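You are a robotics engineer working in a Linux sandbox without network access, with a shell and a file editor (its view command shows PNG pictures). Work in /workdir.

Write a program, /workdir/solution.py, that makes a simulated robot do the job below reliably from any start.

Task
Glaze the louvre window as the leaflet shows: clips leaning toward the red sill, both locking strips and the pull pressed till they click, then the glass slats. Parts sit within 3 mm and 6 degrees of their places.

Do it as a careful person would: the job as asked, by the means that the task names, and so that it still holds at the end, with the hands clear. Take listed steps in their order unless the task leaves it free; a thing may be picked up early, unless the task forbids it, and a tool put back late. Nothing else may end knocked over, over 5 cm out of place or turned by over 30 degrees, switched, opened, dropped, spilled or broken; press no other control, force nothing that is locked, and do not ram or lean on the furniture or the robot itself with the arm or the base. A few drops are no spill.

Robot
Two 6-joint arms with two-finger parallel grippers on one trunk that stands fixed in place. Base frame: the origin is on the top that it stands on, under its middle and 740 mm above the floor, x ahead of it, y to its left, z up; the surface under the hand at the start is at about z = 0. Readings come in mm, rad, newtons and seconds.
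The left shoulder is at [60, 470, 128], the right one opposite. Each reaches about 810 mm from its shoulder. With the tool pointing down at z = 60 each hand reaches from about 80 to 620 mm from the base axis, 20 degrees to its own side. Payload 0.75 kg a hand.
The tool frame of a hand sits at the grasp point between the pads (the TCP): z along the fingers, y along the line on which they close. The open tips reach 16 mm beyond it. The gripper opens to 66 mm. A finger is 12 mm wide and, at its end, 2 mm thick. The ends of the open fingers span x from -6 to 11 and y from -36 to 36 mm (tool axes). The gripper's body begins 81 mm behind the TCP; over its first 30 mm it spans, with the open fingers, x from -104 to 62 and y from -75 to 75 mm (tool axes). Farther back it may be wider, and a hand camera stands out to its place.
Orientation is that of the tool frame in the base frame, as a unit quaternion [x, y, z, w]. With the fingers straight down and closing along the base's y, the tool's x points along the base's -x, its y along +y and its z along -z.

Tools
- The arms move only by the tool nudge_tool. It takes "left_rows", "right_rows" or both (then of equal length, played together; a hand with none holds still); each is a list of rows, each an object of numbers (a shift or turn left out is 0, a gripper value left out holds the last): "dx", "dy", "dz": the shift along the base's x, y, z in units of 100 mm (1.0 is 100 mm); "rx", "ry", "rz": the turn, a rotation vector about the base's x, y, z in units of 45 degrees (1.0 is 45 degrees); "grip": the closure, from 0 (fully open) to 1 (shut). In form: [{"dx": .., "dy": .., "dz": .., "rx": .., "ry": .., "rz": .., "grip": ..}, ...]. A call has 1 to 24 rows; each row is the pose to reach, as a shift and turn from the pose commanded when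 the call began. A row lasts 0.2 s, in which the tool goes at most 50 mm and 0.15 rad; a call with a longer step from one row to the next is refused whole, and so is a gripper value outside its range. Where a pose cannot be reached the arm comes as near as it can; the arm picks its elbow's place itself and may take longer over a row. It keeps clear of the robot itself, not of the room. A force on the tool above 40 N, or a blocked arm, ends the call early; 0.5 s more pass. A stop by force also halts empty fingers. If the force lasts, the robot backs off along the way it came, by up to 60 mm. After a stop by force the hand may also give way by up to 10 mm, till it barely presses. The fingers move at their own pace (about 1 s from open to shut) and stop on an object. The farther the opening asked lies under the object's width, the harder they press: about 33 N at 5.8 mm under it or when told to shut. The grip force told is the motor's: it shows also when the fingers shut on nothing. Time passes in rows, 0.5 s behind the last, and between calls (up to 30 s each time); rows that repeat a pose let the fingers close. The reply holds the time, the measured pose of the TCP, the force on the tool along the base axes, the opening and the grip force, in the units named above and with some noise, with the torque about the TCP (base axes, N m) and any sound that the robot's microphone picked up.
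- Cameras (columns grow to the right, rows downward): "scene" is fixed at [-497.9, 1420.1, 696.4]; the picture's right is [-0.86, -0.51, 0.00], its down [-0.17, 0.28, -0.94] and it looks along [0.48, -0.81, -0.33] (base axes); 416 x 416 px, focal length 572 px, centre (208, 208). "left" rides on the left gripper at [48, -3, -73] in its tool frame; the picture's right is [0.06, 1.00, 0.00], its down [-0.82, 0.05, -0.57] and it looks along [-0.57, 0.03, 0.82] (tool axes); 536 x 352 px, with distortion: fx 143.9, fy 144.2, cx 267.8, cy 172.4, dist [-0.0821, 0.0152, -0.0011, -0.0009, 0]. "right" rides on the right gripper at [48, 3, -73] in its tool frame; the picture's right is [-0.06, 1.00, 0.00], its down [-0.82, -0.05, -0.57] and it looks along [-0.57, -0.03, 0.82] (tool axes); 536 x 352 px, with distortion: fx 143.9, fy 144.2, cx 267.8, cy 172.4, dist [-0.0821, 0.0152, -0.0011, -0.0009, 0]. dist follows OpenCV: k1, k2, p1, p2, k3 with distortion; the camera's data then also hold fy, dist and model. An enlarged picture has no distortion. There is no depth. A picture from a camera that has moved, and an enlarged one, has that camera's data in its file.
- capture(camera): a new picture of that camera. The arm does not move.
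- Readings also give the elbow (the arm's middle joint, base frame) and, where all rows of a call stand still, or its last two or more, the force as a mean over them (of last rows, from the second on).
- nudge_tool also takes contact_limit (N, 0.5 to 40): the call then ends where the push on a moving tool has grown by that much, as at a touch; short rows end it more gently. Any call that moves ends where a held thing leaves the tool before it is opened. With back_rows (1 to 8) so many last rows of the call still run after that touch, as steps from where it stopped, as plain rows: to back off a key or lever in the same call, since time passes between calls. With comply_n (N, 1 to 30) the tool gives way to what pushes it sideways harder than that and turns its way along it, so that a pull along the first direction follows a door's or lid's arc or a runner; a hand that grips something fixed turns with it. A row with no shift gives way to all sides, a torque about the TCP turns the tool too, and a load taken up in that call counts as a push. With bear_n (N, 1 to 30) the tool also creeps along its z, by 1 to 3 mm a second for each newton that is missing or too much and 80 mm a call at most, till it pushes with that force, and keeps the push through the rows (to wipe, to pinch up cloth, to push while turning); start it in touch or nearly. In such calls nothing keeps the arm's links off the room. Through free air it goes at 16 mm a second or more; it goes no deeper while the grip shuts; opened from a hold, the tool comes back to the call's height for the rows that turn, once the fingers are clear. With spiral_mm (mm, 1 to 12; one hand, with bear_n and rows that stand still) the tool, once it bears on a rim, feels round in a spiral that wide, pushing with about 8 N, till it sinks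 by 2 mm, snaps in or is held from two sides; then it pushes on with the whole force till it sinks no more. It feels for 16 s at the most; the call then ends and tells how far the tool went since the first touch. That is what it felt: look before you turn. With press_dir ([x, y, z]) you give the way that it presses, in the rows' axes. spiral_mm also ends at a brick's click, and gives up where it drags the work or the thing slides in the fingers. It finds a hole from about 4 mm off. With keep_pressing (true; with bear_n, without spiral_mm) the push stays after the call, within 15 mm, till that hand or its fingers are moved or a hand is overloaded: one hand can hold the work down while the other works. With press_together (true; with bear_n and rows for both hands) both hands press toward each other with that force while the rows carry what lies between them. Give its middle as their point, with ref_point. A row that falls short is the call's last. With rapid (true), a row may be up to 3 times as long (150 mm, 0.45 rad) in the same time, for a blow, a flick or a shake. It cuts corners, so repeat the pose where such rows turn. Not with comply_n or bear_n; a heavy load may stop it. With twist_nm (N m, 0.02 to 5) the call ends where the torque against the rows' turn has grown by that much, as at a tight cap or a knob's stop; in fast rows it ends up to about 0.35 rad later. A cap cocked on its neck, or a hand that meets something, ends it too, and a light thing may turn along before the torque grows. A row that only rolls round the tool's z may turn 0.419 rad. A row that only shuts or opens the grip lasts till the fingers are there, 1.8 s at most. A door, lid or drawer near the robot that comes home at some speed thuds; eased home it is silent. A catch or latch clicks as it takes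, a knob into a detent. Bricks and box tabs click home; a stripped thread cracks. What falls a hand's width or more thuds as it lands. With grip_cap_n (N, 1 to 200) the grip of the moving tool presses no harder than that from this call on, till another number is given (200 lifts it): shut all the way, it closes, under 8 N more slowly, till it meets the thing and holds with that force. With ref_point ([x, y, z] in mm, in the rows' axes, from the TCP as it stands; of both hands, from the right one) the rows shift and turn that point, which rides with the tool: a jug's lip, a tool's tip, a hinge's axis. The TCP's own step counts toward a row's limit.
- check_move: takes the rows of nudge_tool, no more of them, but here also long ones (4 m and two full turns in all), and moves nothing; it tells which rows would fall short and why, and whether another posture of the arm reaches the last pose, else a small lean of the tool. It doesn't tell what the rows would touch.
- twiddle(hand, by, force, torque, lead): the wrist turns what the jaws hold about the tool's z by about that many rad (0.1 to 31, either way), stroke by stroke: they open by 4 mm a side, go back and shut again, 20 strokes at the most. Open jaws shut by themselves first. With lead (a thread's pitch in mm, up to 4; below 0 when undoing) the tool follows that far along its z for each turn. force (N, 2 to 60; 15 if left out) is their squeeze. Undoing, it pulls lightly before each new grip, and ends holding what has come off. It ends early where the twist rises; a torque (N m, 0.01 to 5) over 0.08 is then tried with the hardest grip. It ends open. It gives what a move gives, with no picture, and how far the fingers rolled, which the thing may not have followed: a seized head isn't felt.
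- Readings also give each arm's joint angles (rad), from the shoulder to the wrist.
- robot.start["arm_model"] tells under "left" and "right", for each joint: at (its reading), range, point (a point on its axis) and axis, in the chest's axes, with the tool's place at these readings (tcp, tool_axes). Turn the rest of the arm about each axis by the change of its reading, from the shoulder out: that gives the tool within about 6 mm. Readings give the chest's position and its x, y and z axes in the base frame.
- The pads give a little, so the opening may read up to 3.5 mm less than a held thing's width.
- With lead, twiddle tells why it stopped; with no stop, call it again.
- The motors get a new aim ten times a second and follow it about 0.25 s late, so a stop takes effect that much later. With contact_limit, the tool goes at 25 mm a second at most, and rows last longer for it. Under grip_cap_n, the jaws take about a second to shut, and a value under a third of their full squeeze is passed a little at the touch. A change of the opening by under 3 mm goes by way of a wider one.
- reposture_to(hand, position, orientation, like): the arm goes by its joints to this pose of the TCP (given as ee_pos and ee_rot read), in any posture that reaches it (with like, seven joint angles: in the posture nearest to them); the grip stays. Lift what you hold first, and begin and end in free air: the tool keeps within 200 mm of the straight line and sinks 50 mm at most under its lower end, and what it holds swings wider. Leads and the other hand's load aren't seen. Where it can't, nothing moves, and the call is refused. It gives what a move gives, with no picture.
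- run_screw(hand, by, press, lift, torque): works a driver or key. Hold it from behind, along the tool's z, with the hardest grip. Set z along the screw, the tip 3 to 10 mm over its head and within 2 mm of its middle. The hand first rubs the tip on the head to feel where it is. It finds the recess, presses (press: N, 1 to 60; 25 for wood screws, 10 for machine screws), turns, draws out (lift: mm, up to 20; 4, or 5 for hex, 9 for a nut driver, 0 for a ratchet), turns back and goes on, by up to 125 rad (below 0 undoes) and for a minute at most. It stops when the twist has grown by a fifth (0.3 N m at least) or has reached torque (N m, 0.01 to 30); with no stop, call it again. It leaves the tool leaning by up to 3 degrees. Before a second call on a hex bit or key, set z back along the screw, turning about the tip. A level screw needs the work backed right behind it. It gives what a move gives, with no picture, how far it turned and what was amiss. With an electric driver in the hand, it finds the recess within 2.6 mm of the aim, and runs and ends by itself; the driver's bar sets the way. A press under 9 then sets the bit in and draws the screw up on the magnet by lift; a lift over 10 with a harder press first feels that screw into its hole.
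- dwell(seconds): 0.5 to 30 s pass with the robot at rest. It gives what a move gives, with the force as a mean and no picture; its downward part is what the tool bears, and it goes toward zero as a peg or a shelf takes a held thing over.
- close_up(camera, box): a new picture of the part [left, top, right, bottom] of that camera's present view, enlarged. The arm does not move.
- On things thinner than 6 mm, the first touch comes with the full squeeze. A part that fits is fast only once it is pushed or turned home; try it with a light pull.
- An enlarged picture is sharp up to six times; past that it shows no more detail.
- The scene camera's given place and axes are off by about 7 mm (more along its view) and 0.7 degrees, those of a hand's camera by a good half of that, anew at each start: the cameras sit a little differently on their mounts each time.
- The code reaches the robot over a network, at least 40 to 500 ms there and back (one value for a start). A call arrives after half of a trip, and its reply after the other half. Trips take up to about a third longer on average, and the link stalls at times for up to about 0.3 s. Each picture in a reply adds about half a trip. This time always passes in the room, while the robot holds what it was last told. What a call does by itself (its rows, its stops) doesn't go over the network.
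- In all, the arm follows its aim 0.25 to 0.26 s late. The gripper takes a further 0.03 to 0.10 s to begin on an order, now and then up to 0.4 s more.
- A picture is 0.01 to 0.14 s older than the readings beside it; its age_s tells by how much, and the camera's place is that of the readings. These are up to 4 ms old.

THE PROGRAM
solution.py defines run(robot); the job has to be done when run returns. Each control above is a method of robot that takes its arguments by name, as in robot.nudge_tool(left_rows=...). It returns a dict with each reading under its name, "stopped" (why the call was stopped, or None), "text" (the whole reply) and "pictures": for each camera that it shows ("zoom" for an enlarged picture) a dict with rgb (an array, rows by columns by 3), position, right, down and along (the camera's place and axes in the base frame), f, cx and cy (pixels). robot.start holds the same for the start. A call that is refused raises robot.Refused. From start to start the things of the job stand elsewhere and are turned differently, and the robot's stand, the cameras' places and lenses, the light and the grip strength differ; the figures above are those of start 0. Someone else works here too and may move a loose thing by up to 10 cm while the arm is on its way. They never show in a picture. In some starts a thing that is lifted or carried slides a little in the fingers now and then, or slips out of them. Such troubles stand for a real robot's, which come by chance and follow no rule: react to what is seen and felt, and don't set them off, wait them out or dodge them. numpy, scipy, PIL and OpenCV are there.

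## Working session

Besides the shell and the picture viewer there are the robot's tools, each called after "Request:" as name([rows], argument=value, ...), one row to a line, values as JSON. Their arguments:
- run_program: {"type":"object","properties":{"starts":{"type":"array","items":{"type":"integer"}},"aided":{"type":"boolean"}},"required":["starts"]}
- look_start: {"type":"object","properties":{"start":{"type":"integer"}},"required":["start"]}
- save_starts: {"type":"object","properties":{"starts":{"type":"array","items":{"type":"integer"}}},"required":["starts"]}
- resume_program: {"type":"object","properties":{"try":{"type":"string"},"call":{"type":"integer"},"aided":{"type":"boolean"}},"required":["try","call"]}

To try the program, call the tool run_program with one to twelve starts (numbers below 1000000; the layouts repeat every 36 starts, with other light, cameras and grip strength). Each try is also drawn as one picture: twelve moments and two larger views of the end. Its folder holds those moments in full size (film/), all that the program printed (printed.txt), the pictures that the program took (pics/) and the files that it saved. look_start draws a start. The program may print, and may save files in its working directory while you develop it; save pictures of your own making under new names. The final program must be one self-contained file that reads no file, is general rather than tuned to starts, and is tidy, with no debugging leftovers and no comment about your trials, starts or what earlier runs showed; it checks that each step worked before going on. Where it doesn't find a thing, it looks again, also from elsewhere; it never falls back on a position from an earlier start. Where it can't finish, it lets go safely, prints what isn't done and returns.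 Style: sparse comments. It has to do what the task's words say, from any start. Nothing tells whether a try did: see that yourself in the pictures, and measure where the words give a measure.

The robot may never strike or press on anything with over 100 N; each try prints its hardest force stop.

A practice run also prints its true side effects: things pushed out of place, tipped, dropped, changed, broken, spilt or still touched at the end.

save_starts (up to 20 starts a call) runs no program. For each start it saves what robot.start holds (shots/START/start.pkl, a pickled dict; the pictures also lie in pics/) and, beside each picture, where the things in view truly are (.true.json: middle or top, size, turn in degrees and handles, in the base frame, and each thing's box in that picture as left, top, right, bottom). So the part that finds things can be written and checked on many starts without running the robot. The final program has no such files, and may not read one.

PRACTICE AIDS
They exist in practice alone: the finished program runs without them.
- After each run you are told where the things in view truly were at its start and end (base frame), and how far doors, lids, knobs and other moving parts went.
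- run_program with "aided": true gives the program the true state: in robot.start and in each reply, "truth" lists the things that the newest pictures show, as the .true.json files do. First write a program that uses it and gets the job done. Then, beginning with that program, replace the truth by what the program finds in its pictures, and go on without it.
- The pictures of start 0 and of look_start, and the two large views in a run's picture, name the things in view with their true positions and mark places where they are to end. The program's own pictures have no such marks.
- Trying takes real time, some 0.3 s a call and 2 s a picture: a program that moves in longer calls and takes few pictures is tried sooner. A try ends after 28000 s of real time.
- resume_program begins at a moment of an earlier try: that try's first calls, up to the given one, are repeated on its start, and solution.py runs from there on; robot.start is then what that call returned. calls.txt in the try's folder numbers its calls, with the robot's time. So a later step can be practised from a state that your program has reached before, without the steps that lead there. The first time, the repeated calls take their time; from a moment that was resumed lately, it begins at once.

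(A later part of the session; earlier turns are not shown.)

```bash
cd /workdir && sed -n 1,700p solution.py
```

```text
"""Glazes the louvre window: six clips, two locking strips, the pull, three slats."""
import re
from contextlib import suppress
from copy import copy
from functools import lru_cache
from itertools import product

import cv2
import numpy as np
from scipy.spatial import ConvexHull
from scipy.spatial.transform import Rotation

cv2.setNumThreads(1)
RNG = np.random.default_rng(0)
norm = np.linalg.norm


class Trouble(Exception):
    """A step did not work; it may be tried again."""


SETBACKS = (Trouble, ValueError, cv2.error)  # the last two: a view that gives nothing to reckon with


# ---------------------------------------------------------------- geometry (mm, rad)

def unit(v):
    v = np.asarray(v, float)
    return v / np.maximum(norm(v, axis=-1, keepdims=True), 1e-12)


def pose(R=np.eye(3), p=(0, 0, 0)):
    R, p = np.asarray(R, float), np.asarray(p, float)
    T = np.zeros(np.broadcast_shapes(R.shape[:-2], p.shape[:-1]) + (4, 4))
    T[..., :3, :3], T[..., :3, 3], T[..., 3, 3] = R, p, 1
    return T


def shift(x=0, y=0, z=0):
    return pose(p=np.stack(np.broadcast_arrays(x, y, z), -1))


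def spin(axis, angle):
    T = np.tile(np.eye(4), np.shape(angle) + (1, 1))
    i, j = (axis + 1) % 3, (axis + 2) % 3
    T[..., i, i] = T[..., j, j] = np.cos(angle)
    T[..., j, i] = np.sin(angle)
    T[..., i, j] = -T[..., j, i]
    return T


def rx(degrees):
    return spin(0, np.radians(degrees))


def ry(degrees):
    return spin(1, np.radians(degrees))


def rz(degrees):
    return spin(2, np.radians(degrees))


def inv(T):
    R = np.swapaxes(T[..., :3, :3], -1, -2)
    return pose(R, -(R @ T[..., :3, 3:])[..., 0])


def apply(T, points):
    points = np.asarray(points, float)
    offset = T[..., :3, 3] if points.ndim == 1 else T[..., None, :3, 3]
    return points @ np.swapaxes(T[..., :3, :3], -1, -2) + offset


def twist(x):
    x = np.array(x, float)
    R = Rotation.from_rotvec(x[..., 3:].reshape(-1, 3)).as_matrix()
    return pose(R.reshape(x.shape[:-1] + (3, 3)), x[..., :3])


def untwist(T):
    w = Rotation.from_matrix(T[..., :3, :3].reshape(-1, 3, 3)).as_rotvec()
    return np.concatenate([T[..., :3, 3], w.reshape(T.shape[:-2] + (3,))], -1)


def adjoint(T, cov):
    """A pose's covariance, restated in the axes that T is given in."""
    R = T[:3, :3]
    A = np.block([[R, np.cross(T[:3, 3], R.T).T], [np.zeros((3, 3)), R]])
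    return A @ cov @ A.T


def angle(A, B):
    trace = (A[..., :3, :3] * B[..., :3, :3]).sum((-1, -2))
    return np.degrees(np.arccos(np.clip((trace - 1) / 2, -1, 1)))


def axes_along(z):
    z = unit(z)
    x = unit(np.cross(np.where(abs(z[..., :1]) < .9, [1, 0, 0], [0, 1, 0]), z))
    return pose(np.stack([x, np.cross(z, x), z], -1))


def spread(mm, degrees):
    """Standard deviations of a pose: three shifts, three turns."""
    return np.r_[np.ones(3) * mm, np.ones(3) * np.radians(degrees)]


DOWN = ry(180)

# ---------------------------------------------------------------- arm kinematics

LINKS = np.array([(0, 0, 0), (0, 0, 0), (59.55, 0, 300), (0, 0, 200), (0, 0, 100), (0, 0, 0)])
AXES = (2, 1, 1, 2, 1, 2)
WRIST_TO_TCP = 199.8
LOWEST = np.array([-2.6, -1.3, .42, -2.95, .2, -2.97])
HIGHEST = np.array([2.6, 1.16, 2.95, 2.95, 2.12, 2.97])
MASSES = ((1, .79, (20, 0, 210)), (2, .32, (0, 0, 105)), (3, .41, (0, 0, 55)),
          (4, .12, (0, 0, 45)), (5, .75, (-12, 0, 110)))


def shoulder(side):
    return np.array([60., 470 * side, 128])


def chain(side, q):
    """Frames of the six joints and of the tool."""
    T, frames = pose(p=shoulder(side)), []
    for k in range(6):
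        joint = spin(AXES[k], q[..., k])
        joint[..., :3, 3] = LINKS[k]
        T = T @ joint
        frames.append(T)
    return np.stack(frames + [T @ shift(z=WRIST_TO_TCP)], -3)


def forward(side, q):
    return chain(side, q)[..., 6, :, :]


def inverse(side, T):
    w = T[..., :3, 3] - WRIST_TO_TCP * T[..., :3, 2] - shoulder(side)
    upper, lower, kink = np.hypot(59.55, 300), 300, np.arctan2(59.55, 300)
    bend = np.arccos(np.clip(((w * w).sum(-1) - upper ** 2 - lower ** 2) / (2 * upper * lower), -1, 1))
    q1 = np.arctan2(w[..., 1], w[..., 0])
    q2 = (np.arctan2(np.hypot(w[..., 0], w[..., 1]), w[..., 2]) - kink
          - np.arctan2(lower * np.sin(bend), upper + lower * np.cos(bend)))
    q3 = bend + kink
    M = np.swapaxes(spin(2, q1) @ spin(1, q2 + q3), -1, -2)[..., :3, :3] @ T[..., :3, :3]
    return np.stack([q1, q2, q3, np.arctan2(M[..., 1, 2], M[..., 0, 2]),
                     np.arccos(np.clip(M[..., 2, 2], -1, 1)), np.arctan2(M[..., 2, 1], -M[..., 2, 0])], -1)


def slack(q):
    """Least distance of a posture from the joint limits."""
    return np.minimum(q - LOWEST, HIGHEST - q).min(-1)


def jacobian(side, q):
    F = chain(side, q)
    axes = np.array([F[k, :3, AXES[k]] for k in range(6)])
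    return np.c_[np.cross(axes, F[6, :3, 3] - F[:6, :3, 3]), axes].T


def gravity(side, q, load=0.):
    """Torque (N m) of the arm's weight and its load about each joint."""
    F, torque = chain(side, q), np.zeros(q.shape)
    for link, mass, centre in MASSES + ((6, load, (0, 0, 35)),):
        at = apply(F[..., link, :, :], centre)
        for k in range(1, min(link, 5) + 1):
            arm, axis = at - F[..., k, :3, 3], F[..., k, :3, AXES[k]]
            torque[..., k] += 9.81e-3 * mass * (arm[..., 0] * axis[..., 1] - arm[..., 1] * axis[..., 0])
    return torque


# ---------------------------------------------------------------- shapes

def box(x, y, z, T=np.eye(4)):
    return apply(T, list(product(x, y, z)))


def lathe(profile, sides=20):
    """Convex body of revolution about z from (radius, height) pairs."""
    a = np.arange(sides) * 2 * np.pi / sides
    return np.concatenate([np.c_[r * np.cos(a), r * np.sin(a), np.full(sides, z)] for r, z in profile])


class Solid:
    """A union of convex pieces; with a step, also sample points along its edges."""

    def __init__(self, pieces, step=None, marks=()):
        self.pieces = [np.asarray(p, float) for p in pieces]
        hulls = [ConvexHull(p) for p in self.pieces]
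        faces = [np.unique(h.equations.round(4), axis=0) for h in hulls]
        self.planes = np.array([np.resize(f, (max(map(len, faces)), 4)) for f in faces])
        self.corners = np.concatenate(self.pieces)
        self.low, self.high = self.corners.min(0), self.corners.max(0)
        self.middle, self.radius = (self.low + self.high) / 2, norm(self.high - self.low) / 2
        if step:
            edges = [(*h.points[np.intersect1d(h.simplices[i], h.simplices[j])], *h.equations[[i, j], :3])
                     for h in hulls for i, row in enumerate(h.neighbors) for j in row
                     if i < j and h.equations[i, :3] @ h.equations[j, :3] < .999]
            samples = self.sample(edges, step)
            at, _, one, two = samples
            dot = (one * two).sum(1, keepdims=True)
            probes = (one + two, one * 1.5 - two * (.5 + dot), two * 1.5 - one * (.5 + dot))
            samples = samples[:, np.all([self.distance(at + .1 * unit(p)) > 0 for p in probes], 0)]
            self.sharp = (samples[2] * samples[3]).sum(1) < .8
            if len(marks):
                samples = np.concatenate([samples, self.sample(marks, step / 3)], 1)
                self.sharp = np.r_[self.sharp, np.ones(samples.shape[1] - len(self.sharp), bool)]
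            self.at, self.tangent, *self.normals = samples

    @staticmethod
    def sample(edges, step):
        rows = []
        for a, b, one, two in edges:
            n = max(1, round(norm(b - a) / step))
            rows += [(a + (b - a) * (k + .5) / n, unit(b - a), one, two) for k in range(n)]
        return np.swapaxes(np.array(rows, float), 0, 1)

    def heights(self, points):
        flat = self.planes.reshape(-1, 4)
        return (flat[:, :3] @ points.T + flat[:, 3:]).reshape(self.planes.shape[:2] + (len(points),))

    def distance(self, points):
        return self.heights(points).max(1).min(0)

    def hides(self, points, eye):
        """Which points are hidden from the eye."""
        ray = eye - points
        t = np.clip(((self.middle - points) * ray).sum(1) / (ray * ray).sum(1), 0, 1)
        near = norm(points + t[:, None] * ray - self.middle, axis=1) < self.radius
        a, b = self.heights(points[near]), self.heights(eye[None])
        t = a / (a - b + 1e-12)
        enter, leave = np.where(a > 0, t, 0).max(1), np.where(b > 0, t, 1).min(1)
        near[near] = ((enter < leave) & ~((a > 0) & (b > 0)).any(1)).any(0)
        return near


def joined(bodies):
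    """One solid made of several (solid, pose) pairs, without the edges at which they meet."""
    whole, samples, sharp = Solid([apply(T, piece) for solid, T in bodies for piece in solid.pieces]), [], []
    for solid, T in bodies:
        at, keep = apply(T, solid.at), np.ones(len(solid.at), bool)
        for other, place in bodies:
            keep &= (place is T) | (other.distance(apply(inv(place), at)) > 1.2)
        samples.append(np.r_[[at], np.array([solid.tangent, *solid.normals]) @ T[:3, :3].T][:, keep])
        sharp.append(solid.sharp[keep])
    whole.at, whole.tangent, *whole.normals = np.concatenate(samples, 1)
    whole.sharp = np.concatenate(sharp)
    return whole


def outline(points, z):
    up = np.array([0, 0, 1.])
    points = [np.array([*p, z], float) for p in points]
    return [(a, b, up, up) for a, b in zip(points, points[1:])]


FRAME_TOP = 40
SLOT_Y = (-54, 21, 96)
STRIP_X, STRIP_Y, PEG_Y = 134.4, 6, 120
PULL_HOLE = (0, -123.4)


def make_frame():
    pieces = [box((-156, 156), (-146, -134), (0, 40)), box((-120, 120), (-134, -112), (0, 40)),
              box((-120, 120), (124, 146), (0, 40))]
    circle = np.c_[np.cos(np.arange(13) * np.pi / 6), np.sin(np.arange(13) * np.pi / 6)]
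    slot = np.array([(120, -3.2), (126, -3.2), (126, -7.15), (134.3, -7.15), (134.3, 7.15), (126, 7.15),
                     (126, 3.2), (120, 3.2)])
    marks = outline(4.1 * circle + PULL_HOLE, FRAME_TOP)
    for s in (-1, 1):
        pieces.append(box((120 * s, 147.7 * s), (-134, 146), (0, 40)))
        inward = np.array([-s, 0, 0.])
        for y in SLOT_Y:
            lines = outline(slot * (s, 1) + (0, y), FRAME_TOP)
            marks += lines[:2] + lines[5:] if (s, y) == (1, SLOT_Y[1]) else lines  # one slot shows only its neck
            marks += [(*box([120 * s], [y + side], (22, 40)), inward, inward) for side in (-3.2, 3.2)]
        for y in (-PEG_Y, PEG_Y):
            marks += outline(3.2 * circle + (s * STRIP_X, STRIP_Y + y), FRAME_TOP)
    return Solid(pieces, 4, marks)


def make_clip(s):
    """Origin: foot of the channel, on the back of its web; s = 1 has the groove toward +x."""
    lean = rx(30)
    pieces = [box((0, 2.6), (-7, 7), (0, 64), lean), box((0, 15), (-7, 7), (0, 4), lean),
              box((-5.7, 1.8), (-11, -5), (-2, 18)),
              np.r_[box((-13.8, -5.7), (-14.95, -1.05), (-2.7, 18)), box((-12.6, -6.9), (-13.7, -2.3), (-4,))]]
    for side in (-1, 1):
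        pieces.append(np.r_[box((0, 15), (3 * side, 7 * side), (0, 64), lean),
                            box((0, 15), (5.8 * side, 7 * side), (72,), lean)])
    return Solid([p * (s, 1, 1) for p in pieces], 1.5)


FRAME = make_frame()
FRAME_FACE = Solid([p * (1, 1, .01) + (0, 0, .99 * FRAME_TOP) for p in FRAME.pieces[1:]], 4)
TRAY = Solid([box((-100, 100), (-65, 65), (0, 4))]
             + [box((x - 13, x + 13), (39 * s, 55 * s), (4, 24)) for x in (-70, 0, 70) for s in (-1, 1)], 4)
STRIP_RACK = Solid([box((85 * s, 95 * s), (-45, 45), (0, 14)) for s in (-1, 1)] + [box((-85, 85), (-5, 5), (0, 4))], 3)
PULL_RACK = Solid([box((-20, 20), (-20, 20), (0, 12))], 3)
SLAT_RACK = Solid([box((70 * s, 94 * s), (-87, 87), (0, 36)) for s in (-1, 1)] + [box((-70, 70), (-5, 5), (0, 4))], 4)
BOARD = Solid([box((-210, 210), (0, 4), (0, 297), shift(z=8) @ rx(-30))], 6)
LEAFLET = Solid([np.r_[BOARD.corners, box((-210, 210), (0, 194), (0,))]])


@lru_cache
def hand_solid(width):
    """What the hand hides from a camera, in the tool's frame."""
    finger = [(x, y, z) for x, z, ys in ((-2, 16.5, (-.2, 2)), (9, 16.5, (-.2, 2)), (20, -33, (4, 21)),
                                         (23, -53, (5, 24)), (-27, -53, (6, 24))) for y in ys]
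    knuckle = [(x, y, z) for y in (5.5, 26)
               for x, z in ((20, -34), (28, -44), (31, -50), (31, -57), (27, -62), (-27, -62), (-27, -50))]
    carriage = [(x, y, z) for x in (-22, 22) for y, z in ((7, -60), (28, -60), (7, -82), (44, -82))]
    pieces = [(np.array(p) + (0, width / 2, 0)) * (1, s, 1) for p in (finger, knuckle, carriage) for s in (-1, 1)]
    return Solid(pieces + [box((-32, 26), (-75, 75), (-150, -81)), box((-106, -32), (-23, 23), (-135, -90))])


def hand_balls(width):
    """Balls (x, y, z, radius) that fill the hand."""
    balls = []
    for z in (14, 9, 3, -5, -15, -28, -45, -65):
        back = 16 - z
        inner, outer = .094 * back, min(1.5 + .39 * back, 26)
        r = max(2, .6 * (outer - inner))
        for x in np.linspace(max(-1.5 - .355 * back, -26) + r, 8.4 + (.21 if z > -40 else .3) * back - r, 3):
            balls += [(x, s * (width + inner + outer) / 2, z, r) for s in (-1, 1)]
    balls += [(x, y, -99, 19) for x in (-14, 10) for y in (-58, -29, 0, 29, 58)]
    balls += [(-85, -10, -112, 26), (-85, 10, -112, 26), (-48, 0, -125, 22), (0, -24, -135, 34), (0, 24, -135, 34)]
    return np.array(balls + [(0, 0, -175, 36), (53, 0, -81, 20)])


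def clearance(centres, radii, bodies, floor=-2):
    """Least gap between each set of balls and the table or the given (solid, pose) pairs."""
    points = centres.reshape(-1, 3)
    radii = np.broadcast_to(radii, centres.shape[:-1]).ravel()
    gaps = points[:, 2] - radii - floor
    for solid, T in bodies:
        corners = apply(T, solid.corners)
        near = np.flatnonzero(points[:, 2] - radii < corners[:, 2].max() + 30)
        for k in (0, 1):
            at, reach = points[near, k], radii[near] + 30
            near = near[(at > corners[:, k].min() - reach) & (at < corners[:, k].max() + reach)]
        if len(near):
            gaps[near] = np.minimum(gaps[near], solid.distance(apply(inv(T), points[near])) - radii[near])
    return np.minimum(gaps.reshape(centres.shape[:-1]).min(-1), 30)


def ball_gap(a, ra, b, rb):
    squares = (a * a).sum(-1)[..., :, None] + (b * b).sum(-1)[..., None, :] - 2 * a @ np.swapaxes(b, -1, -2)
    return (np.sqrt(np.maximum(squares, 0)) - ra[:, None] - rb).min((-1, -2))


FOOT = Solid([lathe(((118, 0), (120, 90), (96, 150), (50, 185)), 16), box((-220, 0), (-70, 70), (0, 90))])
POLE = Solid([lathe(((55, 0), (55, 90)), 8), box((-150, 40), (-35, 35), (0, 900))])
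FIXTURES = [(FOOT, shift(60, 470)), (FOOT, shift(60, -470)), (POLE, shift())]
BASE = Solid([lathe(((108, 0), (108, 10)), 16), lathe(((78, 10), (78, 130)), 12), box((-220, 0), (-70, 70), (0, 80))])
STANDS = [(BASE, shift(60, 470)), (BASE, shift(60, -470)), (POLE, shift())]
SPHERE = lathe(((.5, -.87), (1, 0), (.5, .87)), 8)


# ---------------------------------------------------------------- the parts
< truncated lines 365-423 >
...2 + 2 * abs(grips[:, 2, :3] @ axes[:3, 2]) ** 4
        widths = np.round(widths / np.cos(skew) + 12 * abs(np.tan(skew)))
        k = (T @ inv(grips))[:, 2, 2] < -.5
        return self.usable(grips[k], widths[k], (costs + 4 * skew ** 2)[k])

    def pinched(self, grip, width):
        """Whether the part, in this grip, lies between the pads and is about as wide as they are apart."""
        between = self.solid.distance(apply(inv(grip), [PAD]))[0] < 8
        return between and (not self.spine or abs(abs(grip @ self.spine[0])[1, :2] @ self.spine[2] - width) < 6)

    def apart(self, A, B):
        """How far (mm) the part's corners lie apart in two poses, symmetries aside."""
        corners = box(*zip(self.solid.low, self.solid.high))
        return norm(apply(A @ self.turns, corners) - apply(B, corners), axis=-1).max(-1).min()

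    def nearest(self, A, B):
        """The one of a pose's symmetric twins that is turned least from another pose."""
        return A @ self.turns[angle(A @ self.turns, B).argmin()]

    def doubt(self, mm, degrees):
        return spread(mm, degrees) * (1, 1, 1, 1, 1, 1 if len(self.turns) < 9 else 1e-3)


def clip_kind(colour, s):
    along = [apply(rx(30), (7.5 * s, 0, height)) for height in (14, 26, 38, 48, 58)]
    grips = (pinches(rx(30) @ rz(90), along[2:4], 15, angles=range(0, 360, 10))
             + pinches(rx(30) @ rz(90), along[2:4], 15, 1, depth=-3.5) + pinches(rx(30), along[2:4], 14, 1.5, depth=-3.5)
             + pinches(rx(30) @ rz(90), [along[1], along[4]], 15, .5) + pinches(rx(30), along, 14, .8))
    return Kind(colour + ' clip', make_clip(s), .01, grips, [np.eye(4)], [(-8 * s, -8, -4)], 22,
                (rx(30) @ shift(7.5 * s, 0, 36), 30, (15, 14)), shift(0, .5, .3) @ rx(2) @ ry(1.2 * s) @ rz(-.7 * s))


def strip_kind():
    pegs = [lathe(((2, -8), (3, -6), (3, 1)), 12) + (0, y, 0) for y in (-PEG_Y, PEG_Y)]
    grips = pinches(rx(90), [(0, y, 6) for y in (0, 24)], 12, .5, (75, 90, 105, 255, 270, 285), 3)
    for y in range(0, 57, 7):
        grips += pinches(rz(90), [(0, y, 6)], 21, (y / 50) ** 2, range(0, 360, 10 if y else 15), -2)
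    return Kind('strip', Solid([box((-10.2, 10.2), (-137.7, 137.7), (.3, 11.7))] + pegs, 2.5), .1, grips,
                rz([0, 180]), [(0, y, -8) for y in (-PEG_Y, PEG_Y)], 8,
                (shift(z=6) @ rx(90), 45, (20.4, 11.4)), buttons=[(0, y, 12) for y in (0, -105, 105)])


def pull_kind():
    profile = (((2.4, -9), (3.9, -7), (3.9, 1)), ((9, 0), (9, 3), (6, 6)), ((6, 6), (13, 13), (13, 22), (9, 26)))
    grips = (pinches(np.eye(4), [(0, 0, 17.5)], 26, angles=range(0, 181, 15))
             + pinches(np.eye(4), [(0, 0, -4)], 7.8, 1.5, range(0, 46, 15)))
    return Kind('pull', Solid([lathe(part, 32) for part in profile], 1.5), .06, grips,
                rz(np.arange(0, 360, 15)), [(0, 0, -9)], 9, buttons=[(0, 0, 26)])


def slat_kind():
    grips = [grip for x, z in product((0, 12, 24, 48), (3, 15, 27))
             for grip in pinches(np.eye(4), [(x, 0, z)], 5, x / 12 + z / 16, range(130, 231, 10))]
    return Kind('slat', Solid([box((-116, 116), (-2.5, 2.5), (-45, 45))], 3), .26, grips,
                [np.eye(4), rx(180), ry(180), rz(180)], [(x, 0, -45) for x in (-116, 116)], 68, standoff=65)


WHITE, BLACK = clip_kind('white', 1), clip_kind('black', -1)
STRIP, PULL, SLAT = strip_kind(), pull_kind(), slat_kind()

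# Where each part ends, in the frame's axes, in the leaflet's order.
PLACES = ([(kind, shift(119.7 * s, y + 8, 22)) for kind, s in ((WHITE, -1), (BLACK, 1)) for y in SLOT_Y]
          + [(STRIP, shift(STRIP_X * s, STRIP_Y, FRAME_TOP)) for s in (-1, 1)]
          + [(PULL, shift(*PULL_HOLE, FRAME_TOP))]
          + [(SLAT, shift(0, y + 8.5, 22.3) @ rx(32.2) @ shift(z=49)) for y in SLOT_Y[::-1]])


# ---------------------------------------------------------------- pictures

def ramp(value, zero, one):
    return np.clip((value - zero) / (one - zero), 0, 1)


# Colour classes, from lightness, blueness and greenness as logarithms relative to the table.
TINTS = {
    'top': lambda light, blue, green: ramp(blue, .35, .48) * ramp(green, .05, .02) * ramp(light, -.35, -.1),
    'red': lambda light, blue, green: ramp(green, -.1, -.2),
    'grey': lambda light, blue, green: ramp(blue, .12, .36) * ramp(green, .09, .05),
    'white': lambda light, blue, green: ramp(blue, .12, .32) * ramp(green, .09, .05) * ramp(light, -.25, .15),
    'paper': lambda light, blue, green: ramp(blue, .12, .3) * ramp(light, 1, .7),
    'wood': lambda light, blue, green: ramp(abs(blue), .14, .08),
    'pull': lambda light, blue, green: ramp(green - .3 * blue, .13, .22) * ramp(blue, 0, -.15),
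    'slat': lambda light, blue, green: ramp(blue, .15, .3) * ramp(light + 10 * green, .5, .9),
    'strip': lambda light, blue, green: ramp(blue - 2 * green, 0, .16) * ramp(blue, .34, .22) * ramp(green, -.14, -.08),
    'tan': lambda light, blue, green: ramp(3 * green - blue, .06, .18) * ramp(blue, -.5, -.35) * ramp(light, -.4, .1),
    'dark': lambda light, blue, green: ramp(light, .6, -1.2),
}


def lookup(image, uv, outside=0):
    flat = uv.reshape(-1, 2).astype(np.float32)
    grid = np.resize(flat, (len(flat) // 1000 + 1, 1000, 2))
    found = cv2.remap(image, grid, None, cv2.INTER_LINEAR, borderValue=(outside,) * 4)
    return found.reshape((-1,) + image.shape[2:])[:len(flat)].reshape(uv.shape[:-1] + image.shape[2:])


class Shot:
    """An enlarged picture of a hand's camera, with the joint values at that moment."""

    def __init__(self, arm, picture, q):
        self.arm, self.q, self.width = arm, q, arm.width
        self.rgb, self.f = picture['rgb'], float(picture['f'])
        self.centre = np.array([picture['cx'], picture['cy']]) - .5
        self.size = np.array(self.rgb.shape[1::-1])
        self.other = arm.other.q, arm.other.width
        self.cache = {}
        self.place()

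    def place(self):
        self.camera = self.arm.tool(self.q) @ self.arm.mount
        self.cache.clear()

    def pixels(self, seen):
        return np.clip(self.centre + self.f * seen[..., :2] / np.maximum(seen[..., 2:], 1e-3), -2e4, 2e4)

    def project(self, points):
        return self.pixels(apply(inv(self.camera), points))

    def rays(self, uv):
        uv = (np.asarray(uv, float) - self.centre) / self.f
        return unit(np.concatenate([uv, np.ones_like(uv[..., :1])], -1)) @ self.camera[:3, :3].T

    def on_plane(self, uv, z):
        rays = self.rays(uv)
        return self.camera[:3, 3] + rays * (z - self.camera[2, 3]) / np.minimum(rays[..., 2:], -1e-3)

    def silhouette(self, bodies, grow=0):
        mask = np.zeros(self.size[::-1], np.uint8)
        for solid, T in bodies:
            T = inv(self.camera) @ T
            for piece in solid.pieces:
                seen = apply(T, piece)
                front, back = seen[seen[:, 2] > 10], seen[seen[:, 2] <= 10]
                if len(front):
                    cuts = front + (back[:, None] - front) * ((front[:, 2] - 10) / (front[:, 2] - back[:, None, 2]))[..., None]
                    uv = self.pixels(np.r_[front, cuts.reshape(-1, 3)])
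                    cv2.fillConvexPoly(mask, cv2.convexHull(np.int32(uv * 8)), 1, shift=3)
        return cv2.dilate(mask, np.ones((2 * grow + 1,) * 2, np.uint8)) > 0

    def free(self):
        """1 where the camera's own hand is not in the way."""
        if 'free' not in self.cache:
            hand = hand_solid(round(self.width)), self.camera @ inv(self.arm.mount)
            self.cache['free'] = np.float32(~self.silhouette([hand], 2))
        return self.cache['free']

    def other_hand(self):
        return hand_solid(round(self.other[1])), self.arm.other.tool(self.other[0])

    def robot(self):
        """Where the arms, their feet and the camera's pole show."""
        if 'robot' not in self.cache:
            mask = np.uint8(self.silhouette([self.other_hand()] + STANDS, 2))
            for arm, q, last in ((self.arm, self.q, 9), (self.arm.other, self.other[0], None)):
                centres, radii = arm.balls(q)
                for centre, radius in zip(apply(inv(self.camera), centres[:last]), radii):
                    if centre[2] > radius:
                        uv = self.pixels(centre + radius * SPHERE)
                        cv2.fillConvexPoly(mask, cv2.convexHull(np.int32(uv)), 1)
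            self.cache['robot'] = mask > 0
        return self.cache['robot']

    def smooth(self):
        if 'smooth' not in self.cache:
            self.cache['smooth'] = cv2.GaussianBlur(np.float32(self.rgb), (0, 0), .8)
        return self.cache['smooth']

    def tint(self, name):
        if name not in self.cache:
            r, g, b = cv2.split(np.log(self.smooth() + 3) - np.float32(np.log(self.arm.table + 3)))
            self.cache[name] = np.uint8(255 * TINTS[name](g, b - r, g - (r + b) / 2))
        return self.cache[name] / np.float32(255)


def table_colour(shots):
    pixels = np.concatenate([shot.smooth()[:200:3, ::3].reshape(-1, 3) for shot in shots]) + 3
    tone = np.log(pixels)
    chroma = np.c_[tone[:, 0] - tone[:, 2], 3 * tone[:, 1] - 1.5 * (tone[:, 0] + tone[:, 2])]
    keep = (abs(chroma[:, 0] - .42) < .22) & (abs(pixels[:, 1] - 95) < 60)
    for reach in (.15, .1, .07):
        middle = np.median(chroma[keep], 0)
        keep = (norm(chroma - middle, axis=1) < reach) & (abs(pixels[:, 1] - 95) < 60)
    red, green = middle[0] / 2, middle[1] / 3
    return np.median(pixels[keep, 1]) * np.exp([red - green, 0, -red - green]) - 3


# ---------------------------------------------------------------- fitting shapes to edges

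def edge_samples(solid, T, shot, camera, bodies, outer):
    """Edge points of the solid that the shot shows, their pixels and the edge normals there."""
    eye = apply(inv(T), camera[:3, 3])
    facing = [((eye - solid.at) * n).sum(1) > 0 for n in solid.normals]
    rim = facing[0] != facing[1]
    k = np.flatnonzero(rim if outer else rim | (facing[0] & solid.sharp))
    view = inv(camera) @ T
    seen = apply(view, solid.at[k])
    uv, outward = shot.pixels(seen), unit(solid.normals[0] + solid.normals[1])[k]
    along = unit(shot.pixels(apply(view, solid.at[k] + .1 * solid.tangent[k])) - uv)
    normal = along[:, ::-1] * (1, -1)
    normal *= np.where(((shot.pixels(apply(view, solid.at[k] + .1 * outward)) - uv) * normal).sum(1) < 0, -1, 1)[:, None]
    keep = np.flatnonzero((lookup(shot.free(), uv) > .99) & (seen[:, 2] > 15))
    keep = keep[~solid.hides(solid.at[k[keep]] + .25 * outward[keep], eye)]
    cell = np.c_[uv[keep] // 4, np.arctan2(*normal[keep].T) // 1.6 + 4] @ [1e4, 10, 1]
    keep = keep[np.unique(cell, return_index=True)[1]]
    if outer:
        beyond = solid.at[k[keep]] + 1.5 * outward[keep]
        keep = keep[~solid.hides(beyond + 400 * unit(beyond - eye), eye)]
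    for other, at in bodies + [shot.other_hand()]:
        keep = keep[~other.hides(apply(inv(at) @ T, solid.at[k[keep]] + .3 * outward[keep]), apply(inv(at), camera[:3, 3]))]
    return seen[keep], uv[keep], normal[keep]


def edge_peaks(shot, uv, normal, span, tint):
    """Offsets along each normal of the strongest edges, and their strengths."""
    step = max(.5, span / 20)
    offsets = np.arange(-span - 3 * step, span + 3.1 * step, step)
    line = uv[:, None] + offsets[:, None] * normal[:, None]
    side = (normal[:, ::-1] * (1, -1))[:, None] * max(1.3, step)
    image = shot.tint(tint) if tint else shot.smooth()
    profile = (lookup(image, line - side) + lookup(image, line) + lookup(image, line + side)) / 3
    drop = profile[:, :-4] + profile[:, 1:-3] - profile[:, 3:-1] - profile[:, 4:]
    if tint:
        strength = drop / 1.2
    else:
        strength = norm(drop, axis=2) / (profile[:, 2:-2].mean(2) + 30) * 1.4
    free = lookup(shot.free(), line) > .99
    a, b, c = strength[:, :-2], strength[:, 1:-1], strength[:, 2:]
    peak = np.where((b >= a) & (b > c) & free[:, :-6] & free[:, 6:], b, 0).clip(0)
    place = offsets[3:-3] + step * .5 * (a - c) / np.minimum(a - 2 * b + c, -1e-6)
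    best = np.argsort(-peak, 1)[:, :4]
    peak = np.take_along_axis(peak, best, 1)
    return np.where(peak > 0, np.take_along_axis(place, best, 1), 0), peak ** 2 / (peak ** 2 + .3 ** 2)


def fit(solid, T, shots, prior, pivot=None, loose=None, tint=None, bodies=(), starts=40):
    """Fit a solid's pose to the edges in the shots.

    prior holds the deviations (or the covariance) of the pose in the axes of pivot; loose those of
    the cameras. Returns the pose, its quality and its covariance. The quality is the share of the edges
    that were found, and less if those that fix some one direction were not.
    """
    pivot = T @ shift(*solid.middle) if pivot is None else pivot
    n = 6 + (0 if loose is None else 6 * len(shots))
    cov = np.diag(np.resize(np.ones(6) if loose is None else loose, n) ** 2)
    cov[:6, :6] = np.diag(prior ** 2) if prior.ndim == 1 else prior
    stiff, root, x, scale = np.linalg.inv(cov), np.linalg.cholesky(cov), np.zeros(n), 1.
    coarse, fine = bool(tint), 0
    while fine < 2:
        moved = pivot @ twist(x[:6])
        rows = []
        for i, shot in enumerate(shots):
            camera = shot.camera if loose is None else shot.camera @ twist(x[6 + 6 * i:][:6])
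            seen, uv, normal = edge_samples(solid, moved @ inv(pivot) @ T, shot, camera, list(bodies), coarse)
            slope = np.c_[normal, -(normal * seen[:, :2]).sum(1) / seen[:, 2]] * shot.f / seen[:, 2:]
            view = inv(moved) @ camera
            J, local = np.zeros((len(uv), n)), slope @ view[:3, :3].T
            J[:, :6] = np.c_[slope @ (camera[:3, :3].T @ pivot[:3, :3]), np.cross(apply(view, seen), local)]
            if loose is not None:
                J[:, 6 + 6 * i:12 + 6 * i] = -np.c_[slope, np.cross(seen, slope)]
            rows.append((shot, uv, normal, J))
        J = np.concatenate([row[3] for row in rows])
        if len(J) < 12:
            return T, 0., cov[:6, :6]
        reach = 2.5 * scale * np.percentile(norm(J @ root, axis=1), 80)
        span = float(np.clip(reach, 3, 60))
        peaks = [edge_peaks(shot, uv, normal, span, tint if coarse else None) for shot, uv, normal, _ in rows if len(uv)]
        place, strength = (np.concatenate(p).astype(np.float32) for p in zip(*peaks))
        k = slice(None, None, 1 + len(J) // 300 if span > 3 else 1)
        J, place, strength = J[k], place[k], strength[k]
        steps = RNG.normal(size=(starts if span > 3 else 1, n)) @ root.T * scale * span / max(reach, 3)
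        steps[0] = 0
        products = (J[:, :, None] * J[:, None]).reshape(len(J), -1)
        for sigma in np.geomspace(span / 3.5, max(.55, span / 14), 7):
            miss = place - np.float32(steps @ J.T)[..., None]
            vote = strength * np.exp(np.maximum(miss * miss * np.float32(-.5 / sigma ** 2), -30))
            total = vote.sum(2)
            weight = .3 / (total + .3) / sigma ** 2
            info = ((total * weight) @ products).reshape(-1, n, n) + stiff
```

Request:
run_program(starts=[237,238,239,240,241,242,243,245,246,247], aided=false)

```text
start 237: the program ran to its end; ended at 1079 s after 523 calls; force stops 0; side effects: none; picture: runs/047_start237/film.png
truly, at the start (base frame, mm): louvre window frame middle [379.0, 85.0, 20.0], turned -89.0 degrees; slat clip middle [562.0, -378.0, 11.0], turned 52.0 degrees; slat clip middle [86.0, -115.0, 11.0], turned -145.0 degrees; slat clip middle [475.0, -257.0, 11.0], turned -100.0 degrees; slat clip middle [348.0, -297.0, 24.0], turned -28.0 degrees; slat clip middle [351.0, -438.0, 11.0], turned -68.0 degrees; slat clip middle [281.0, -369.0, 13.0], turned 119.0 degrees; glass slat middle [255.0, 415.0, 51.0], turned -90.0 degrees; glass slat middle [315.0, 415.0, 51.0], turned -90.0 degrees; glass slat middle [375.0, 415.0, 51.0], turned -90.0 degrees; locking strip middle [355.0, -108.0, 16.0], turned -90.0 degrees; locking strip middle [355.0, -162.0, 16.0], turned -90.0 degrees; brass pull middle [602.0, -140.0, 18.0], turned 130.0 degrees; leaflet middle [667.0, 159.0, 133.0], turned -91.0 degrees
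truly, at the end (base frame, mm): louvre window frame middle [380.0, 84.0, 20.0], turned -90.0 degrees; slat clip middle [389.0, 203.0, 52.0], turned -90.0 degrees; slat clip middle [314.0, 203.0, 52.0], turned -90.0 degrees; slat clip middle [464.0, 203.0, 52.0], turned -90.0 degrees; slat clip middle [316.0, -35.0, 52.0], turned -90.0 degrees; slat clip middle [391.0, -35.0, 52.0], turned -90.0 degrees; slat clip middle [466.0, -35.0, 52.0], turned -89.0 degrees; glass slat middle [307.0, 84.0, 63.0], turned 90.0 degrees; glass slat middle [382.0, 84.0, 63.0], turned 90.0 degrees; glass slat middle [457.0, 84.0, 63.0], turned 90.0 degrees; locking strip middle [387.0, -50.0, 42.0], turned 90.0 degrees; locking strip middle [385.0, 218.0, 42.0], turned 90.0 degrees; brass pull middle [257.0, 83.0, 49.0], turned -175.0 degrees
The window is glazed.

start 238: the program ran to its end; ended at 1156 s after 517 calls; force stops 0; side effects: none; picture: runs/047_start238/film.png
truly, at the start (base frame, mm): louvre window frame middle [375.0, 125.0, 20.0], turned -178.0 degrees; slat clip middle [553.0, -270.0, 11.0], turned -147.0 degrees; slat clip middle [573.0, -216.0, 11.0], turned 53.0 degrees; slat clip middle [273.0, -295.0, 14.0], turned -139.0 degrees; slat clip middle [101.0, -204.0, 11.0], turned -92.0 degrees; slat clip middle [312.0, -239.0, 37.0], turned 140.0 degrees; slat clip middle [456.0, -399.0, 11.0], turned 71.0 degrees; glass slat middle [255.0, 415.0, 51.0], turned -90.0 degrees; glass slat middle [315.0, 415.0, 51.0], turned -90.0 degrees; glass slat middle [375.0, 415.0, 51.0], turned -90.0 degrees; locking strip middle [193.0, -103.0, 14.0], turned 93.0 degrees; locking strip middle [355.0, -162.0, 16.0], turned -90.0 degrees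; brass pull middle [296.0, -404.0, 18.0], turned -96.0 degrees; leaflet middle [688.0, 133.0, 133.0], turned -90.0 degrees
truly, at the end (base frame, mm): louvre window frame middle [376.0, 125.0, 20.0], turned -178.0 degrees; slat clip middle [495.0, 119.0, 52.0], turned -178.0 degrees; slat clip middle [493.0, 194.0, 52.0], turned -179.0 degrees; slat clip middle [497.0, 44.0, 52.0], turned -178.0 degrees; slat clip middle [257.0, 111.0, 52.0], turned -178.0 degrees; slat clip middle [259.0, 36.0, 52.0], turned -178.0 degrees; slat clip middle [255.0, 186.0, 52.0], turned -178.0 degrees; glass slat middle [374.0, 197.0, 63.0], turned -178.0 degrees; glass slat middle [376.0, 122.0, 63.0], turned -178.0 degrees; glass slat middle [378.0, 47.0, 63.0], turned -178.0 degrees; locking strip middle [510.0, 123.0, 42.0], turned 2.0 degrees; locking strip middle [242.0, 114.0, 42.0], turned 2.0 degrees; brass pull middle [371.0, 248.0, 49.0], turned -98.0 degrees
The window is glazed.

start 239: the program ran to its end; ended at 1101 s after 526 calls; force stops 0; side effects: none; picture: runs/047_start239/film.png
truly, at the start (base frame, mm): louvre window frame middle [264.0, 140.0, 20.0], turned -175.0 degrees; slat clip middle [299.0, -393.0, 11.0], turned 4.0 degrees; slat clip middle [404.0, -341.0, 11.0], turned 0.0 degrees; slat clip middle [214.0, -227.0, 14.0], turned -80.0 degrees; slat clip middle [107.0, -350.0, 11.0], turned -43.0 degrees; slat clip middle [131.0, -158.0, 11.0], turned 70.0 degrees; slat clip middle [489.0, -32.0, 13.0], turned 152.0 degrees; glass slat middle [205.0, 465.0, 51.0], turned -90.0 degrees; glass slat middle [265.0, 465.0, 51.0], turned -90.0 degrees; glass slat middle [325.0, 465.0, 51.0], turned -90.0 degrees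; locking strip middle [305.0, -58.0, 16.0], turned -90.0 degrees; locking strip middle [442.0, -97.0, 14.0], turned -90.0 degrees; brass pull middle [262.0, -126.0, 18.0], turned -142.0 degrees; leaflet middle [566.0, 223.0, 133.0], turned -86.0 degrees
truly, at the end (base frame, mm): louvre window frame middle [265.0, 142.0, 20.0], turned -175.0 degrees; slat clip middle [384.0, 142.0, 52.0], turned -175.0 degrees; slat clip middle [377.0, 217.0, 52.0], turned -175.0 degrees; slat clip middle [391.0, 67.0, 52.0], turned -175.0 degrees; slat clip middle [154.0, 46.0, 52.0], turned -175.0 degrees; slat clip middle [140.0, 196.0, 52.0], turned -175.0 degrees; slat clip middle [147.0, 121.0, 52.0], turned -175.0 degrees; glass slat middle [258.0, 213.0, 63.0], turned -175.0 degrees; glass slat middle [265.0, 139.0, 63.0], turned -175.0 degrees; glass slat middle [272.0, 64.0, 63.0], turned 5.0 degrees; locking strip middle [399.0, 148.0, 42.0], turned 5.0 degrees; locking strip middle [132.0, 124.0, 42.0], turned 5.0 degrees; brass pull middle [254.0, 264.0, 49.0], turned -19.0 degrees
The window is glazed.

start 240: the program ran to its end; ended at 1022 s after 505 calls; force stops 0; side effects: none; picture: runs/047_start240/film.png
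truly, at the start (base frame, mm): louvre window frame middle [334.0, 149.0, 20.0], turned -86.0 degrees; slat clip middle [357.0, -374.0, 11.0], turned 12.0 degrees; slat clip middle [90.0, -79.0, 11.0], turned 112.0 degrees; slat clip middle [473.0, -254.0, 11.0], turned 60.0 degrees; slat clip middle [155.0, -246.0, 12.0], turned 93.0 degrees; slat clip middle [413.0, -218.0, 13.0], turned 108.0 degrees; slat clip middle [497.0, -70.0, 11.0], turned 144.0 degrees; glass slat middle [205.0, 465.0, 51.0], turned -90.0 degrees; glass slat middle [265.0, 465.0, 51.0], turned -90.0 degrees; glass slat middle [325.0, 465.0, 51.0], turned -90.0 degrees; locking strip middle [305.0, -58.0, 16.0], turned -90.0 degrees; locking strip middle [305.0, -112.0, 16.0], turned -90.0 degrees; brass pull middle [286.0, -207.0, 21.0], turned 147.0 degrees; leaflet middle [615.0, 168.0, 133.0], turned -90.0 degrees
truly, at the end (base frame, mm): louvre window frame middle [336.0, 150.0, 20.0], turned -86.0 degrees; slat clip middle [413.0, 274.0, 52.0], turned -86.0 degrees; slat clip middle [263.0, 264.0, 52.0], turned -86.0 degrees; slat clip middle [338.0, 269.0, 52.0], turned -86.0 degrees; slat clip middle [354.0, 32.0, 52.0], turned -86.0 degrees; slat clip middle [429.0, 37.0, 52.0], turned -86.0 degrees; slat clip middle [279.0, 26.0, 52.0], turned -86.0 degrees; glass slat middle [264.0, 144.0, 63.0], turned 94.0 degrees; glass slat middle [339.0, 150.0, 63.0], turned 94.0 degrees; glass slat middle [413.0, 155.0, 63.0], turned 94.0 degrees; locking strip middle [333.0, 284.0, 42.0], turned -86.0 degrees; locking strip middle [351.0, 17.0, 42.0], turned -86.0 degrees; brass pull middle [213.0, 142.0, 49.0], turned -65.0 degrees
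The window is glazed.

start 241: the program ran to its end; ended at 1054 s after 555 calls; force stops 0; side effects: none; picture: runs/047_start241/film.png
truly, at the start (base frame, mm): louvre window frame middle [292.0, 146.0, 20.0], turned -87.0 degrees; slat clip middle [395.0, -353.0, 11.0], turned 174.0 degrees; slat clip middle [549.0, -262.0, 11.0], turned 83.0 degrees; slat clip middle [144.0, -150.0, 11.0], turned -10.0 degrees; slat clip middle [325.0, -393.0, 11.0], turned 34.0 degrees; slat clip middle [273.0, -153.0, 13.0], turned -79.0 degrees; slat clip middle [136.0, -309.0, 11.0], turned 28.0 degrees; glass slat middle [255.0, 465.0, 51.0], turned -90.0 degrees; glass slat middle [315.0, 465.0, 51.0], turned -90.0 degrees; glass slat middle [375.0, 465.0, 51.0], turned -90.0 degrees; locking strip middle [355.0, -58.0, 16.0], turned -90.0 degrees; locking strip middle [355.0, -112.0, 16.0], turned -90.0 degrees; brass pull middle [598.0, -224.0, 18.0], turned -68.0 degrees; leaflet middle [622.0, 254.0, 133.0], turned -97.0 degrees
truly, at the end (base frame, mm): louvre window frame middle [294.0, 147.0, 20.0], turned -88.0 degrees; slat clip middle [224.0, 262.0, 52.0], turned -88.0 degrees; slat clip middle [374.0, 269.0, 52.0], turned -88.0 degrees; slat clip middle [299.0, 266.0, 52.0], turned -88.0 degrees; slat clip middle [234.0, 25.0, 52.0], turned -88.0 degrees; slat clip middle [383.0, 31.0, 52.0], turned -88.0 degrees; slat clip middle [308.0, 28.0, 52.0], turned -87.0 degrees; glass slat middle [221.0, 143.0, 63.0], turned 92.0 degrees; glass slat middle [296.0, 146.0, 63.0], turned 92.0 degrees; glass slat middle [371.0, 150.0, 63.0], turned 92.0 degrees; locking strip middle [294.0, 281.0, 42.0], turned -88.0 degrees;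 locking strip middle [305.0, 13.0, 42.0], turned 92.0 degrees; brass pull middle [171.0, 142.0, 49.0], turned 29.0 degrees
The window is glazed.

start 242: the program ran to its end; ended at 1114 s after 553 calls; force stops 0; side effects: none; picture: runs/047_start242/film.png
truly, at the start (base frame, mm): louvre window frame middle [374.0, 106.0, 20.0], turned 170.0 degrees; slat clip middle [353.0, -382.0, 11.0], turned -45.0 degrees; slat clip middle [540.0, -169.0, 11.0], turned -107.0 degrees; slat clip middle [88.0, -166.0, 11.0], turned 178.0 degrees; slat clip middle [289.0, -420.0, 11.0], turned 67.0 degrees; slat clip middle [465.0, -322.0, 11.0], turned 163.0 degrees; slat clip middle [609.0, -317.0, 11.0], turned 97.0 degrees; glass slat middle [255.0, 415.0, 51.0], turned -90.0 degrees; glass slat middle [315.0, 415.0, 51.0], turned -90.0 degrees; glass slat middle [375.0, 415.0, 51.0], turned -90.0 degrees; locking strip middle [355.0, -108.0, 16.0], turned -90.0 degrees; locking strip middle [355.0, -162.0, 16.0], turned -90.0 degrees; brass pull middle [480.0, -259.0, 18.0], turned -172.0 degrees; leaflet middle [689.0, 154.0, 133.0], turned -90.0 degrees
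truly, at the end (base frame, mm): louvre window frame middle [375.0, 106.0, 20.0], turned 170.0 degrees; slat clip middle [503.0, 149.0, 52.0], turned 169.0 degrees; slat clip middle [477.0, 1.0, 52.0], turned 170.0 degrees; slat clip middle [491.0, 75.0, 52.0], turned 170.0 degrees; slat clip middle [256.0, 116.0, 52.0], turned 170.0 degrees; slat clip middle [269.0, 190.0, 52.0], turned 171.0 degrees; slat clip middle [243.0, 42.0, 52.0], turned 170.0 degrees; glass slat middle [388.0, 177.0, 63.0], turned 170.0 degrees; glass slat middle [375.0, 103.0, 63.0], turned 170.0 degrees; glass slat middle [362.0, 29.0, 63.0], turned 170.0 degrees; locking strip middle [242.0, 123.0, 42.0], turned -10.0 degrees; locking strip middle [506.0, 77.0, 42.0], turned -10.0 degrees; brass pull middle [396.0, 227.0, 49.0], turned -62.0 degrees
The window is glazed.

start 243: the program ran to its end; ended at 1086 s after 554 calls; force stops 0; side effects: none; picture: runs/047_start243/film.png
truly, at the start (base frame, mm): louvre window frame middle [353.0, 87.0, 20.0], turned -92.0 degrees; slat clip middle [425.0, -422.0, 11.0], turned 33.0 degrees; slat clip middle [541.0, -232.0, 11.0], turned -158.0 degrees; slat clip middle [495.0, -360.0, 11.0], turned -26.0 degrees; slat clip middle [225.0, -409.0, 11.0], turned -27.0 degrees; slat clip middle [278.0, -265.0, 14.0], turned -25.0 degrees; glass slat middle [255.0, 415.0, 51.0], turned -90.0 degrees; glass slat middle [315.0, 415.0, 51.0], turned -90.0 degrees; glass slat middle [375.0, 415.0, 51.0], turned -90.0 degrees; locking strip middle [355.0, -108.0, 16.0], turned -90.0 degrees; locking strip middle [355.0, -162.0, 16.0], turned -90.0 degrees; brass pull middle [395.0, -298.0, 21.0], turned -142.0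 degrees; leaflet middle [665.0, 21.0, 133.0], turned -99.0 degrees
truly, at the end (base frame, mm): louvre window frame middle [354.0, 87.0, 20.0], turned -92.0 degrees; slat clip middle [292.0, 207.0, 52.0], turned -91.0 degrees; slat clip middle [442.0, 204.0, 52.0], turned -92.0 degrees; slat clip middle [367.0, 206.0, 52.0], turned -92.0 degrees; slat clip middle [435.0, -34.0, 52.0], turned -91.0 degrees; slat clip middle [360.0, -32.0, 52.0], turned -91.0 degrees; slat clip middle [285.0, -31.0, 52.0], turned -91.0 degrees; glass slat middle [281.0, 88.0, 63.0], turned 88.0 degrees; glass slat middle [356.0, 87.0, 63.0], turned 88.0 degrees; glass slat middle [431.0, 85.0, 63.0], turned 88.0 degrees; locking strip middle [356.0, -47.0, 42.0], turned 88.0 degrees; locking strip middle [363.0, 221.0, 42.0], turned 88.0 degrees; brass pull middle [231.0, 90.0, 49.0], turned -166.0 degrees
The window is glazed.

start 245: the program ran to its end; ended at 1099 s after 541 calls; force stops 0; side effects: none; picture: runs/047_start245/film.png
truly, at the start (base frame, mm): louvre window frame middle [375.0, 101.0, 20.0], turned -96.0 degrees; slat clip middle [520.0, -121.0, 11.0], turned -161.0 degrees; slat clip middle [99.0, 23.0, 11.0], turned -25.0 degrees; slat clip middle [322.0, -428.0, 11.0], turned -101.0 degrees; slat clip middle [358.0, -104.0, 11.0], turned 97.0 degrees; slat clip middle [520.0, -286.0, 11.0], turned 157.0 degrees; slat clip middle [449.0, -203.0, 24.0], turned 175.0 degrees; glass slat middle [255.0, 415.0, 51.0], turned -90.0 degrees; glass slat middle [315.0, 415.0, 51.0], turned -90.0 degrees; glass slat middle [375.0, 415.0, 51.0], turned -90.0 degrees; locking strip middle [97.0, -200.0, 10.0], turned -154.0 degrees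; locking strip middle [355.0, -162.0, 16.0], turned -90.0 degrees; brass pull middle [580.0, -169.0, 18.0], turned 53.0 degrees; leaflet middle [670.0, 89.0, 133.0], turned -89.0 degrees
truly, at the end (base frame, mm): louvre window frame middle [377.0, 98.0, 20.0], turned -97.0 degrees; slat clip middle [476.0, 205.0, 52.0], turned -97.0 degrees; slat clip middle [327.0, 225.0, 52.0], turned -97.0 degrees; slat clip middle [402.0, 215.0, 52.0], turned -97.0 degrees; slat clip middle [371.0, -21.0, 52.0], turned -97.0 degrees; slat clip middle [297.0, -11.0, 52.0], turned -97.0 degrees; slat clip middle [446.0, -30.0, 52.0], turned -97.0 degrees; glass slat middle [305.0, 108.0, 63.0], turned 83.0 degrees; glass slat middle [379.0, 98.0, 63.0], turned 83.0 degrees; glass slat middle [454.0, 88.0, 63.0], turned 83.0 degrees; locking strip middle [366.0, -35.0, 42.0], turned 83.0 degrees; locking strip middle [400.0, 231.0, 42.0], turned 83.0 degrees; brass pull middle [255.0, 114.0, 49.0], turned 121.0 degrees
The window is glazed.

start 246: the program ran to its end; ended at 1159 s after 547 calls; force stops 0; side effects: none; picture: runs/047_start246/film.png
truly, at the start (base frame, mm): louvre window frame middle [301.0, 114.0, 20.0], turned -85.0 degrees; slat clip middle [351.0, -427.0, 11.0], turned 61.0 degrees; slat clip middle [136.0, -200.0, 11.0], turned -53.0 degrees; slat clip middle [484.0, -44.0, 11.0], turned -72.0 degrees; slat clip middle [362.0, -322.0, 13.0], turned 16.0 degrees; slat clip middle [517.0, -302.0, 11.0], turned 59.0 degrees; slat clip middle [555.0, -201.0, 11.0], turned 11.0 degrees; glass slat middle [255.0, 415.0, 51.0], turned -90.0 degrees; glass slat middle [315.0, 415.0, 51.0], turned -90.0 degrees; glass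 slat middle [375.0, 415.0, 51.0], turned -90.0 degrees; locking strip middle [220.0, -111.0, 15.0], turned 90.0 degrees; locking strip middle [355.0, -162.0, 16.0], turned -90.0 degrees; brass pull middle [454.0, -406.0, 18.0], turned 92.0 degrees; leaflet middle [685.0, 109.0, 133.0], turned -89.0 degrees
truly, at the end (base frame, mm): louvre window frame middle [301.0, 114.0, 20.0], turned -85.0 degrees; slat clip middle [226.0, 227.0, 52.0], turned -86.0 degrees; slat clip middle [301.0, 234.0, 52.0], turned -85.0 degrees; slat clip middle [376.0, 240.0, 52.0], turned -85.0 degrees; slat clip middle [396.0, 3.0, 52.0], turned -85.0 degrees; slat clip middle [321.0, -3.0, 52.0], turned -85.0 degrees; slat clip middle [246.0, -10.0, 52.0], turned -85.0 degrees; glass slat middle [229.0, 108.0, 63.0], turned -85.0 degrees; glass slat middle [304.0, 115.0, 63.0], turned 95.0 degrees; glass slat middle [378.0, 121.0, 63.0], turned 95.0 degrees; locking strip middle [318.0, -19.0, 42.0], turned -85.0 degrees; locking strip middle [296.0, 248.0, 42.0], turned 95.0 degrees; brass pull middle [178.0, 104.0, 49.0], turned -72.0 degrees
The window is glazed.

start 247: the program ran to its end; ended at 1219 s after 551 calls; force stops 0; side effects: none; picture: runs/047_start247/film.png
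truly, at the start (base frame, mm): louvre window frame middle [361.0, 96.0, 20.0], turned -90.0 degrees; slat clip middle [135.0, 144.0, 11.0], turned -104.0 degrees; slat clip middle [378.0, -445.0, 11.0], turned 38.0 degrees; slat clip middle [79.0, -170.0, 11.0], turned -74.0 degrees; slat clip middle [128.0, -277.0, 11.0], turned 138.0 degrees; slat clip middle [542.0, -192.0, 11.0], turned -12.0 degrees; slat clip middle [313.0, -304.0, 14.0], turned -39.0 degrees; glass slat middle [255.0, 415.0, 51.0], turned -90.0 degrees; glass slat middle [315.0, 415.0, 51.0], turned -90.0 degrees; glass slat middle [375.0, 415.0, 51.0], turned -90.0 degrees; locking strip middle [355.0, -108.0, 16.0], turned -90.0 degrees; locking strip middle [355.0, -162.0, 16.0], turned -90.0 degrees; brass pull middle [276.0, -372.0, 18.0], turned 110.0 degrees; leaflet middle [665.0, 208.0, 133.0], turned -88.0 degrees
truly, at the end (base frame, mm): louvre window frame middle [361.0, 96.0, 20.0], turned -90.0 degrees; slat clip middle [446.0, 215.0, 52.0], turned -90.0 degrees; slat clip middle [371.0, 215.0, 52.0], turned -90.0 degrees; slat clip middle [372.0, -23.0, 52.0], turned -90.0 degrees; slat clip middle [297.0, -23.0, 52.0], turned -90.0 degrees; slat clip middle [447.0, -23.0, 52.0], turned -90.0 degrees; glass slat middle [289.0, 96.0, 63.0], turned 90.0 degrees; glass slat middle [364.0, 96.0, 63.0], turned 90.0 degrees; glass slat middle [439.0, 96.0, 63.0], turned 90.0 degrees; locking strip middle [368.0, -38.0, 42.0], turned 90.0 degrees; locking strip middle [367.0, 230.0, 42.0], turned 90.0 degrees; brass pull middle [238.0, 96.0, 49.0], turned -67.0 degrees
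The window is glazed.
```

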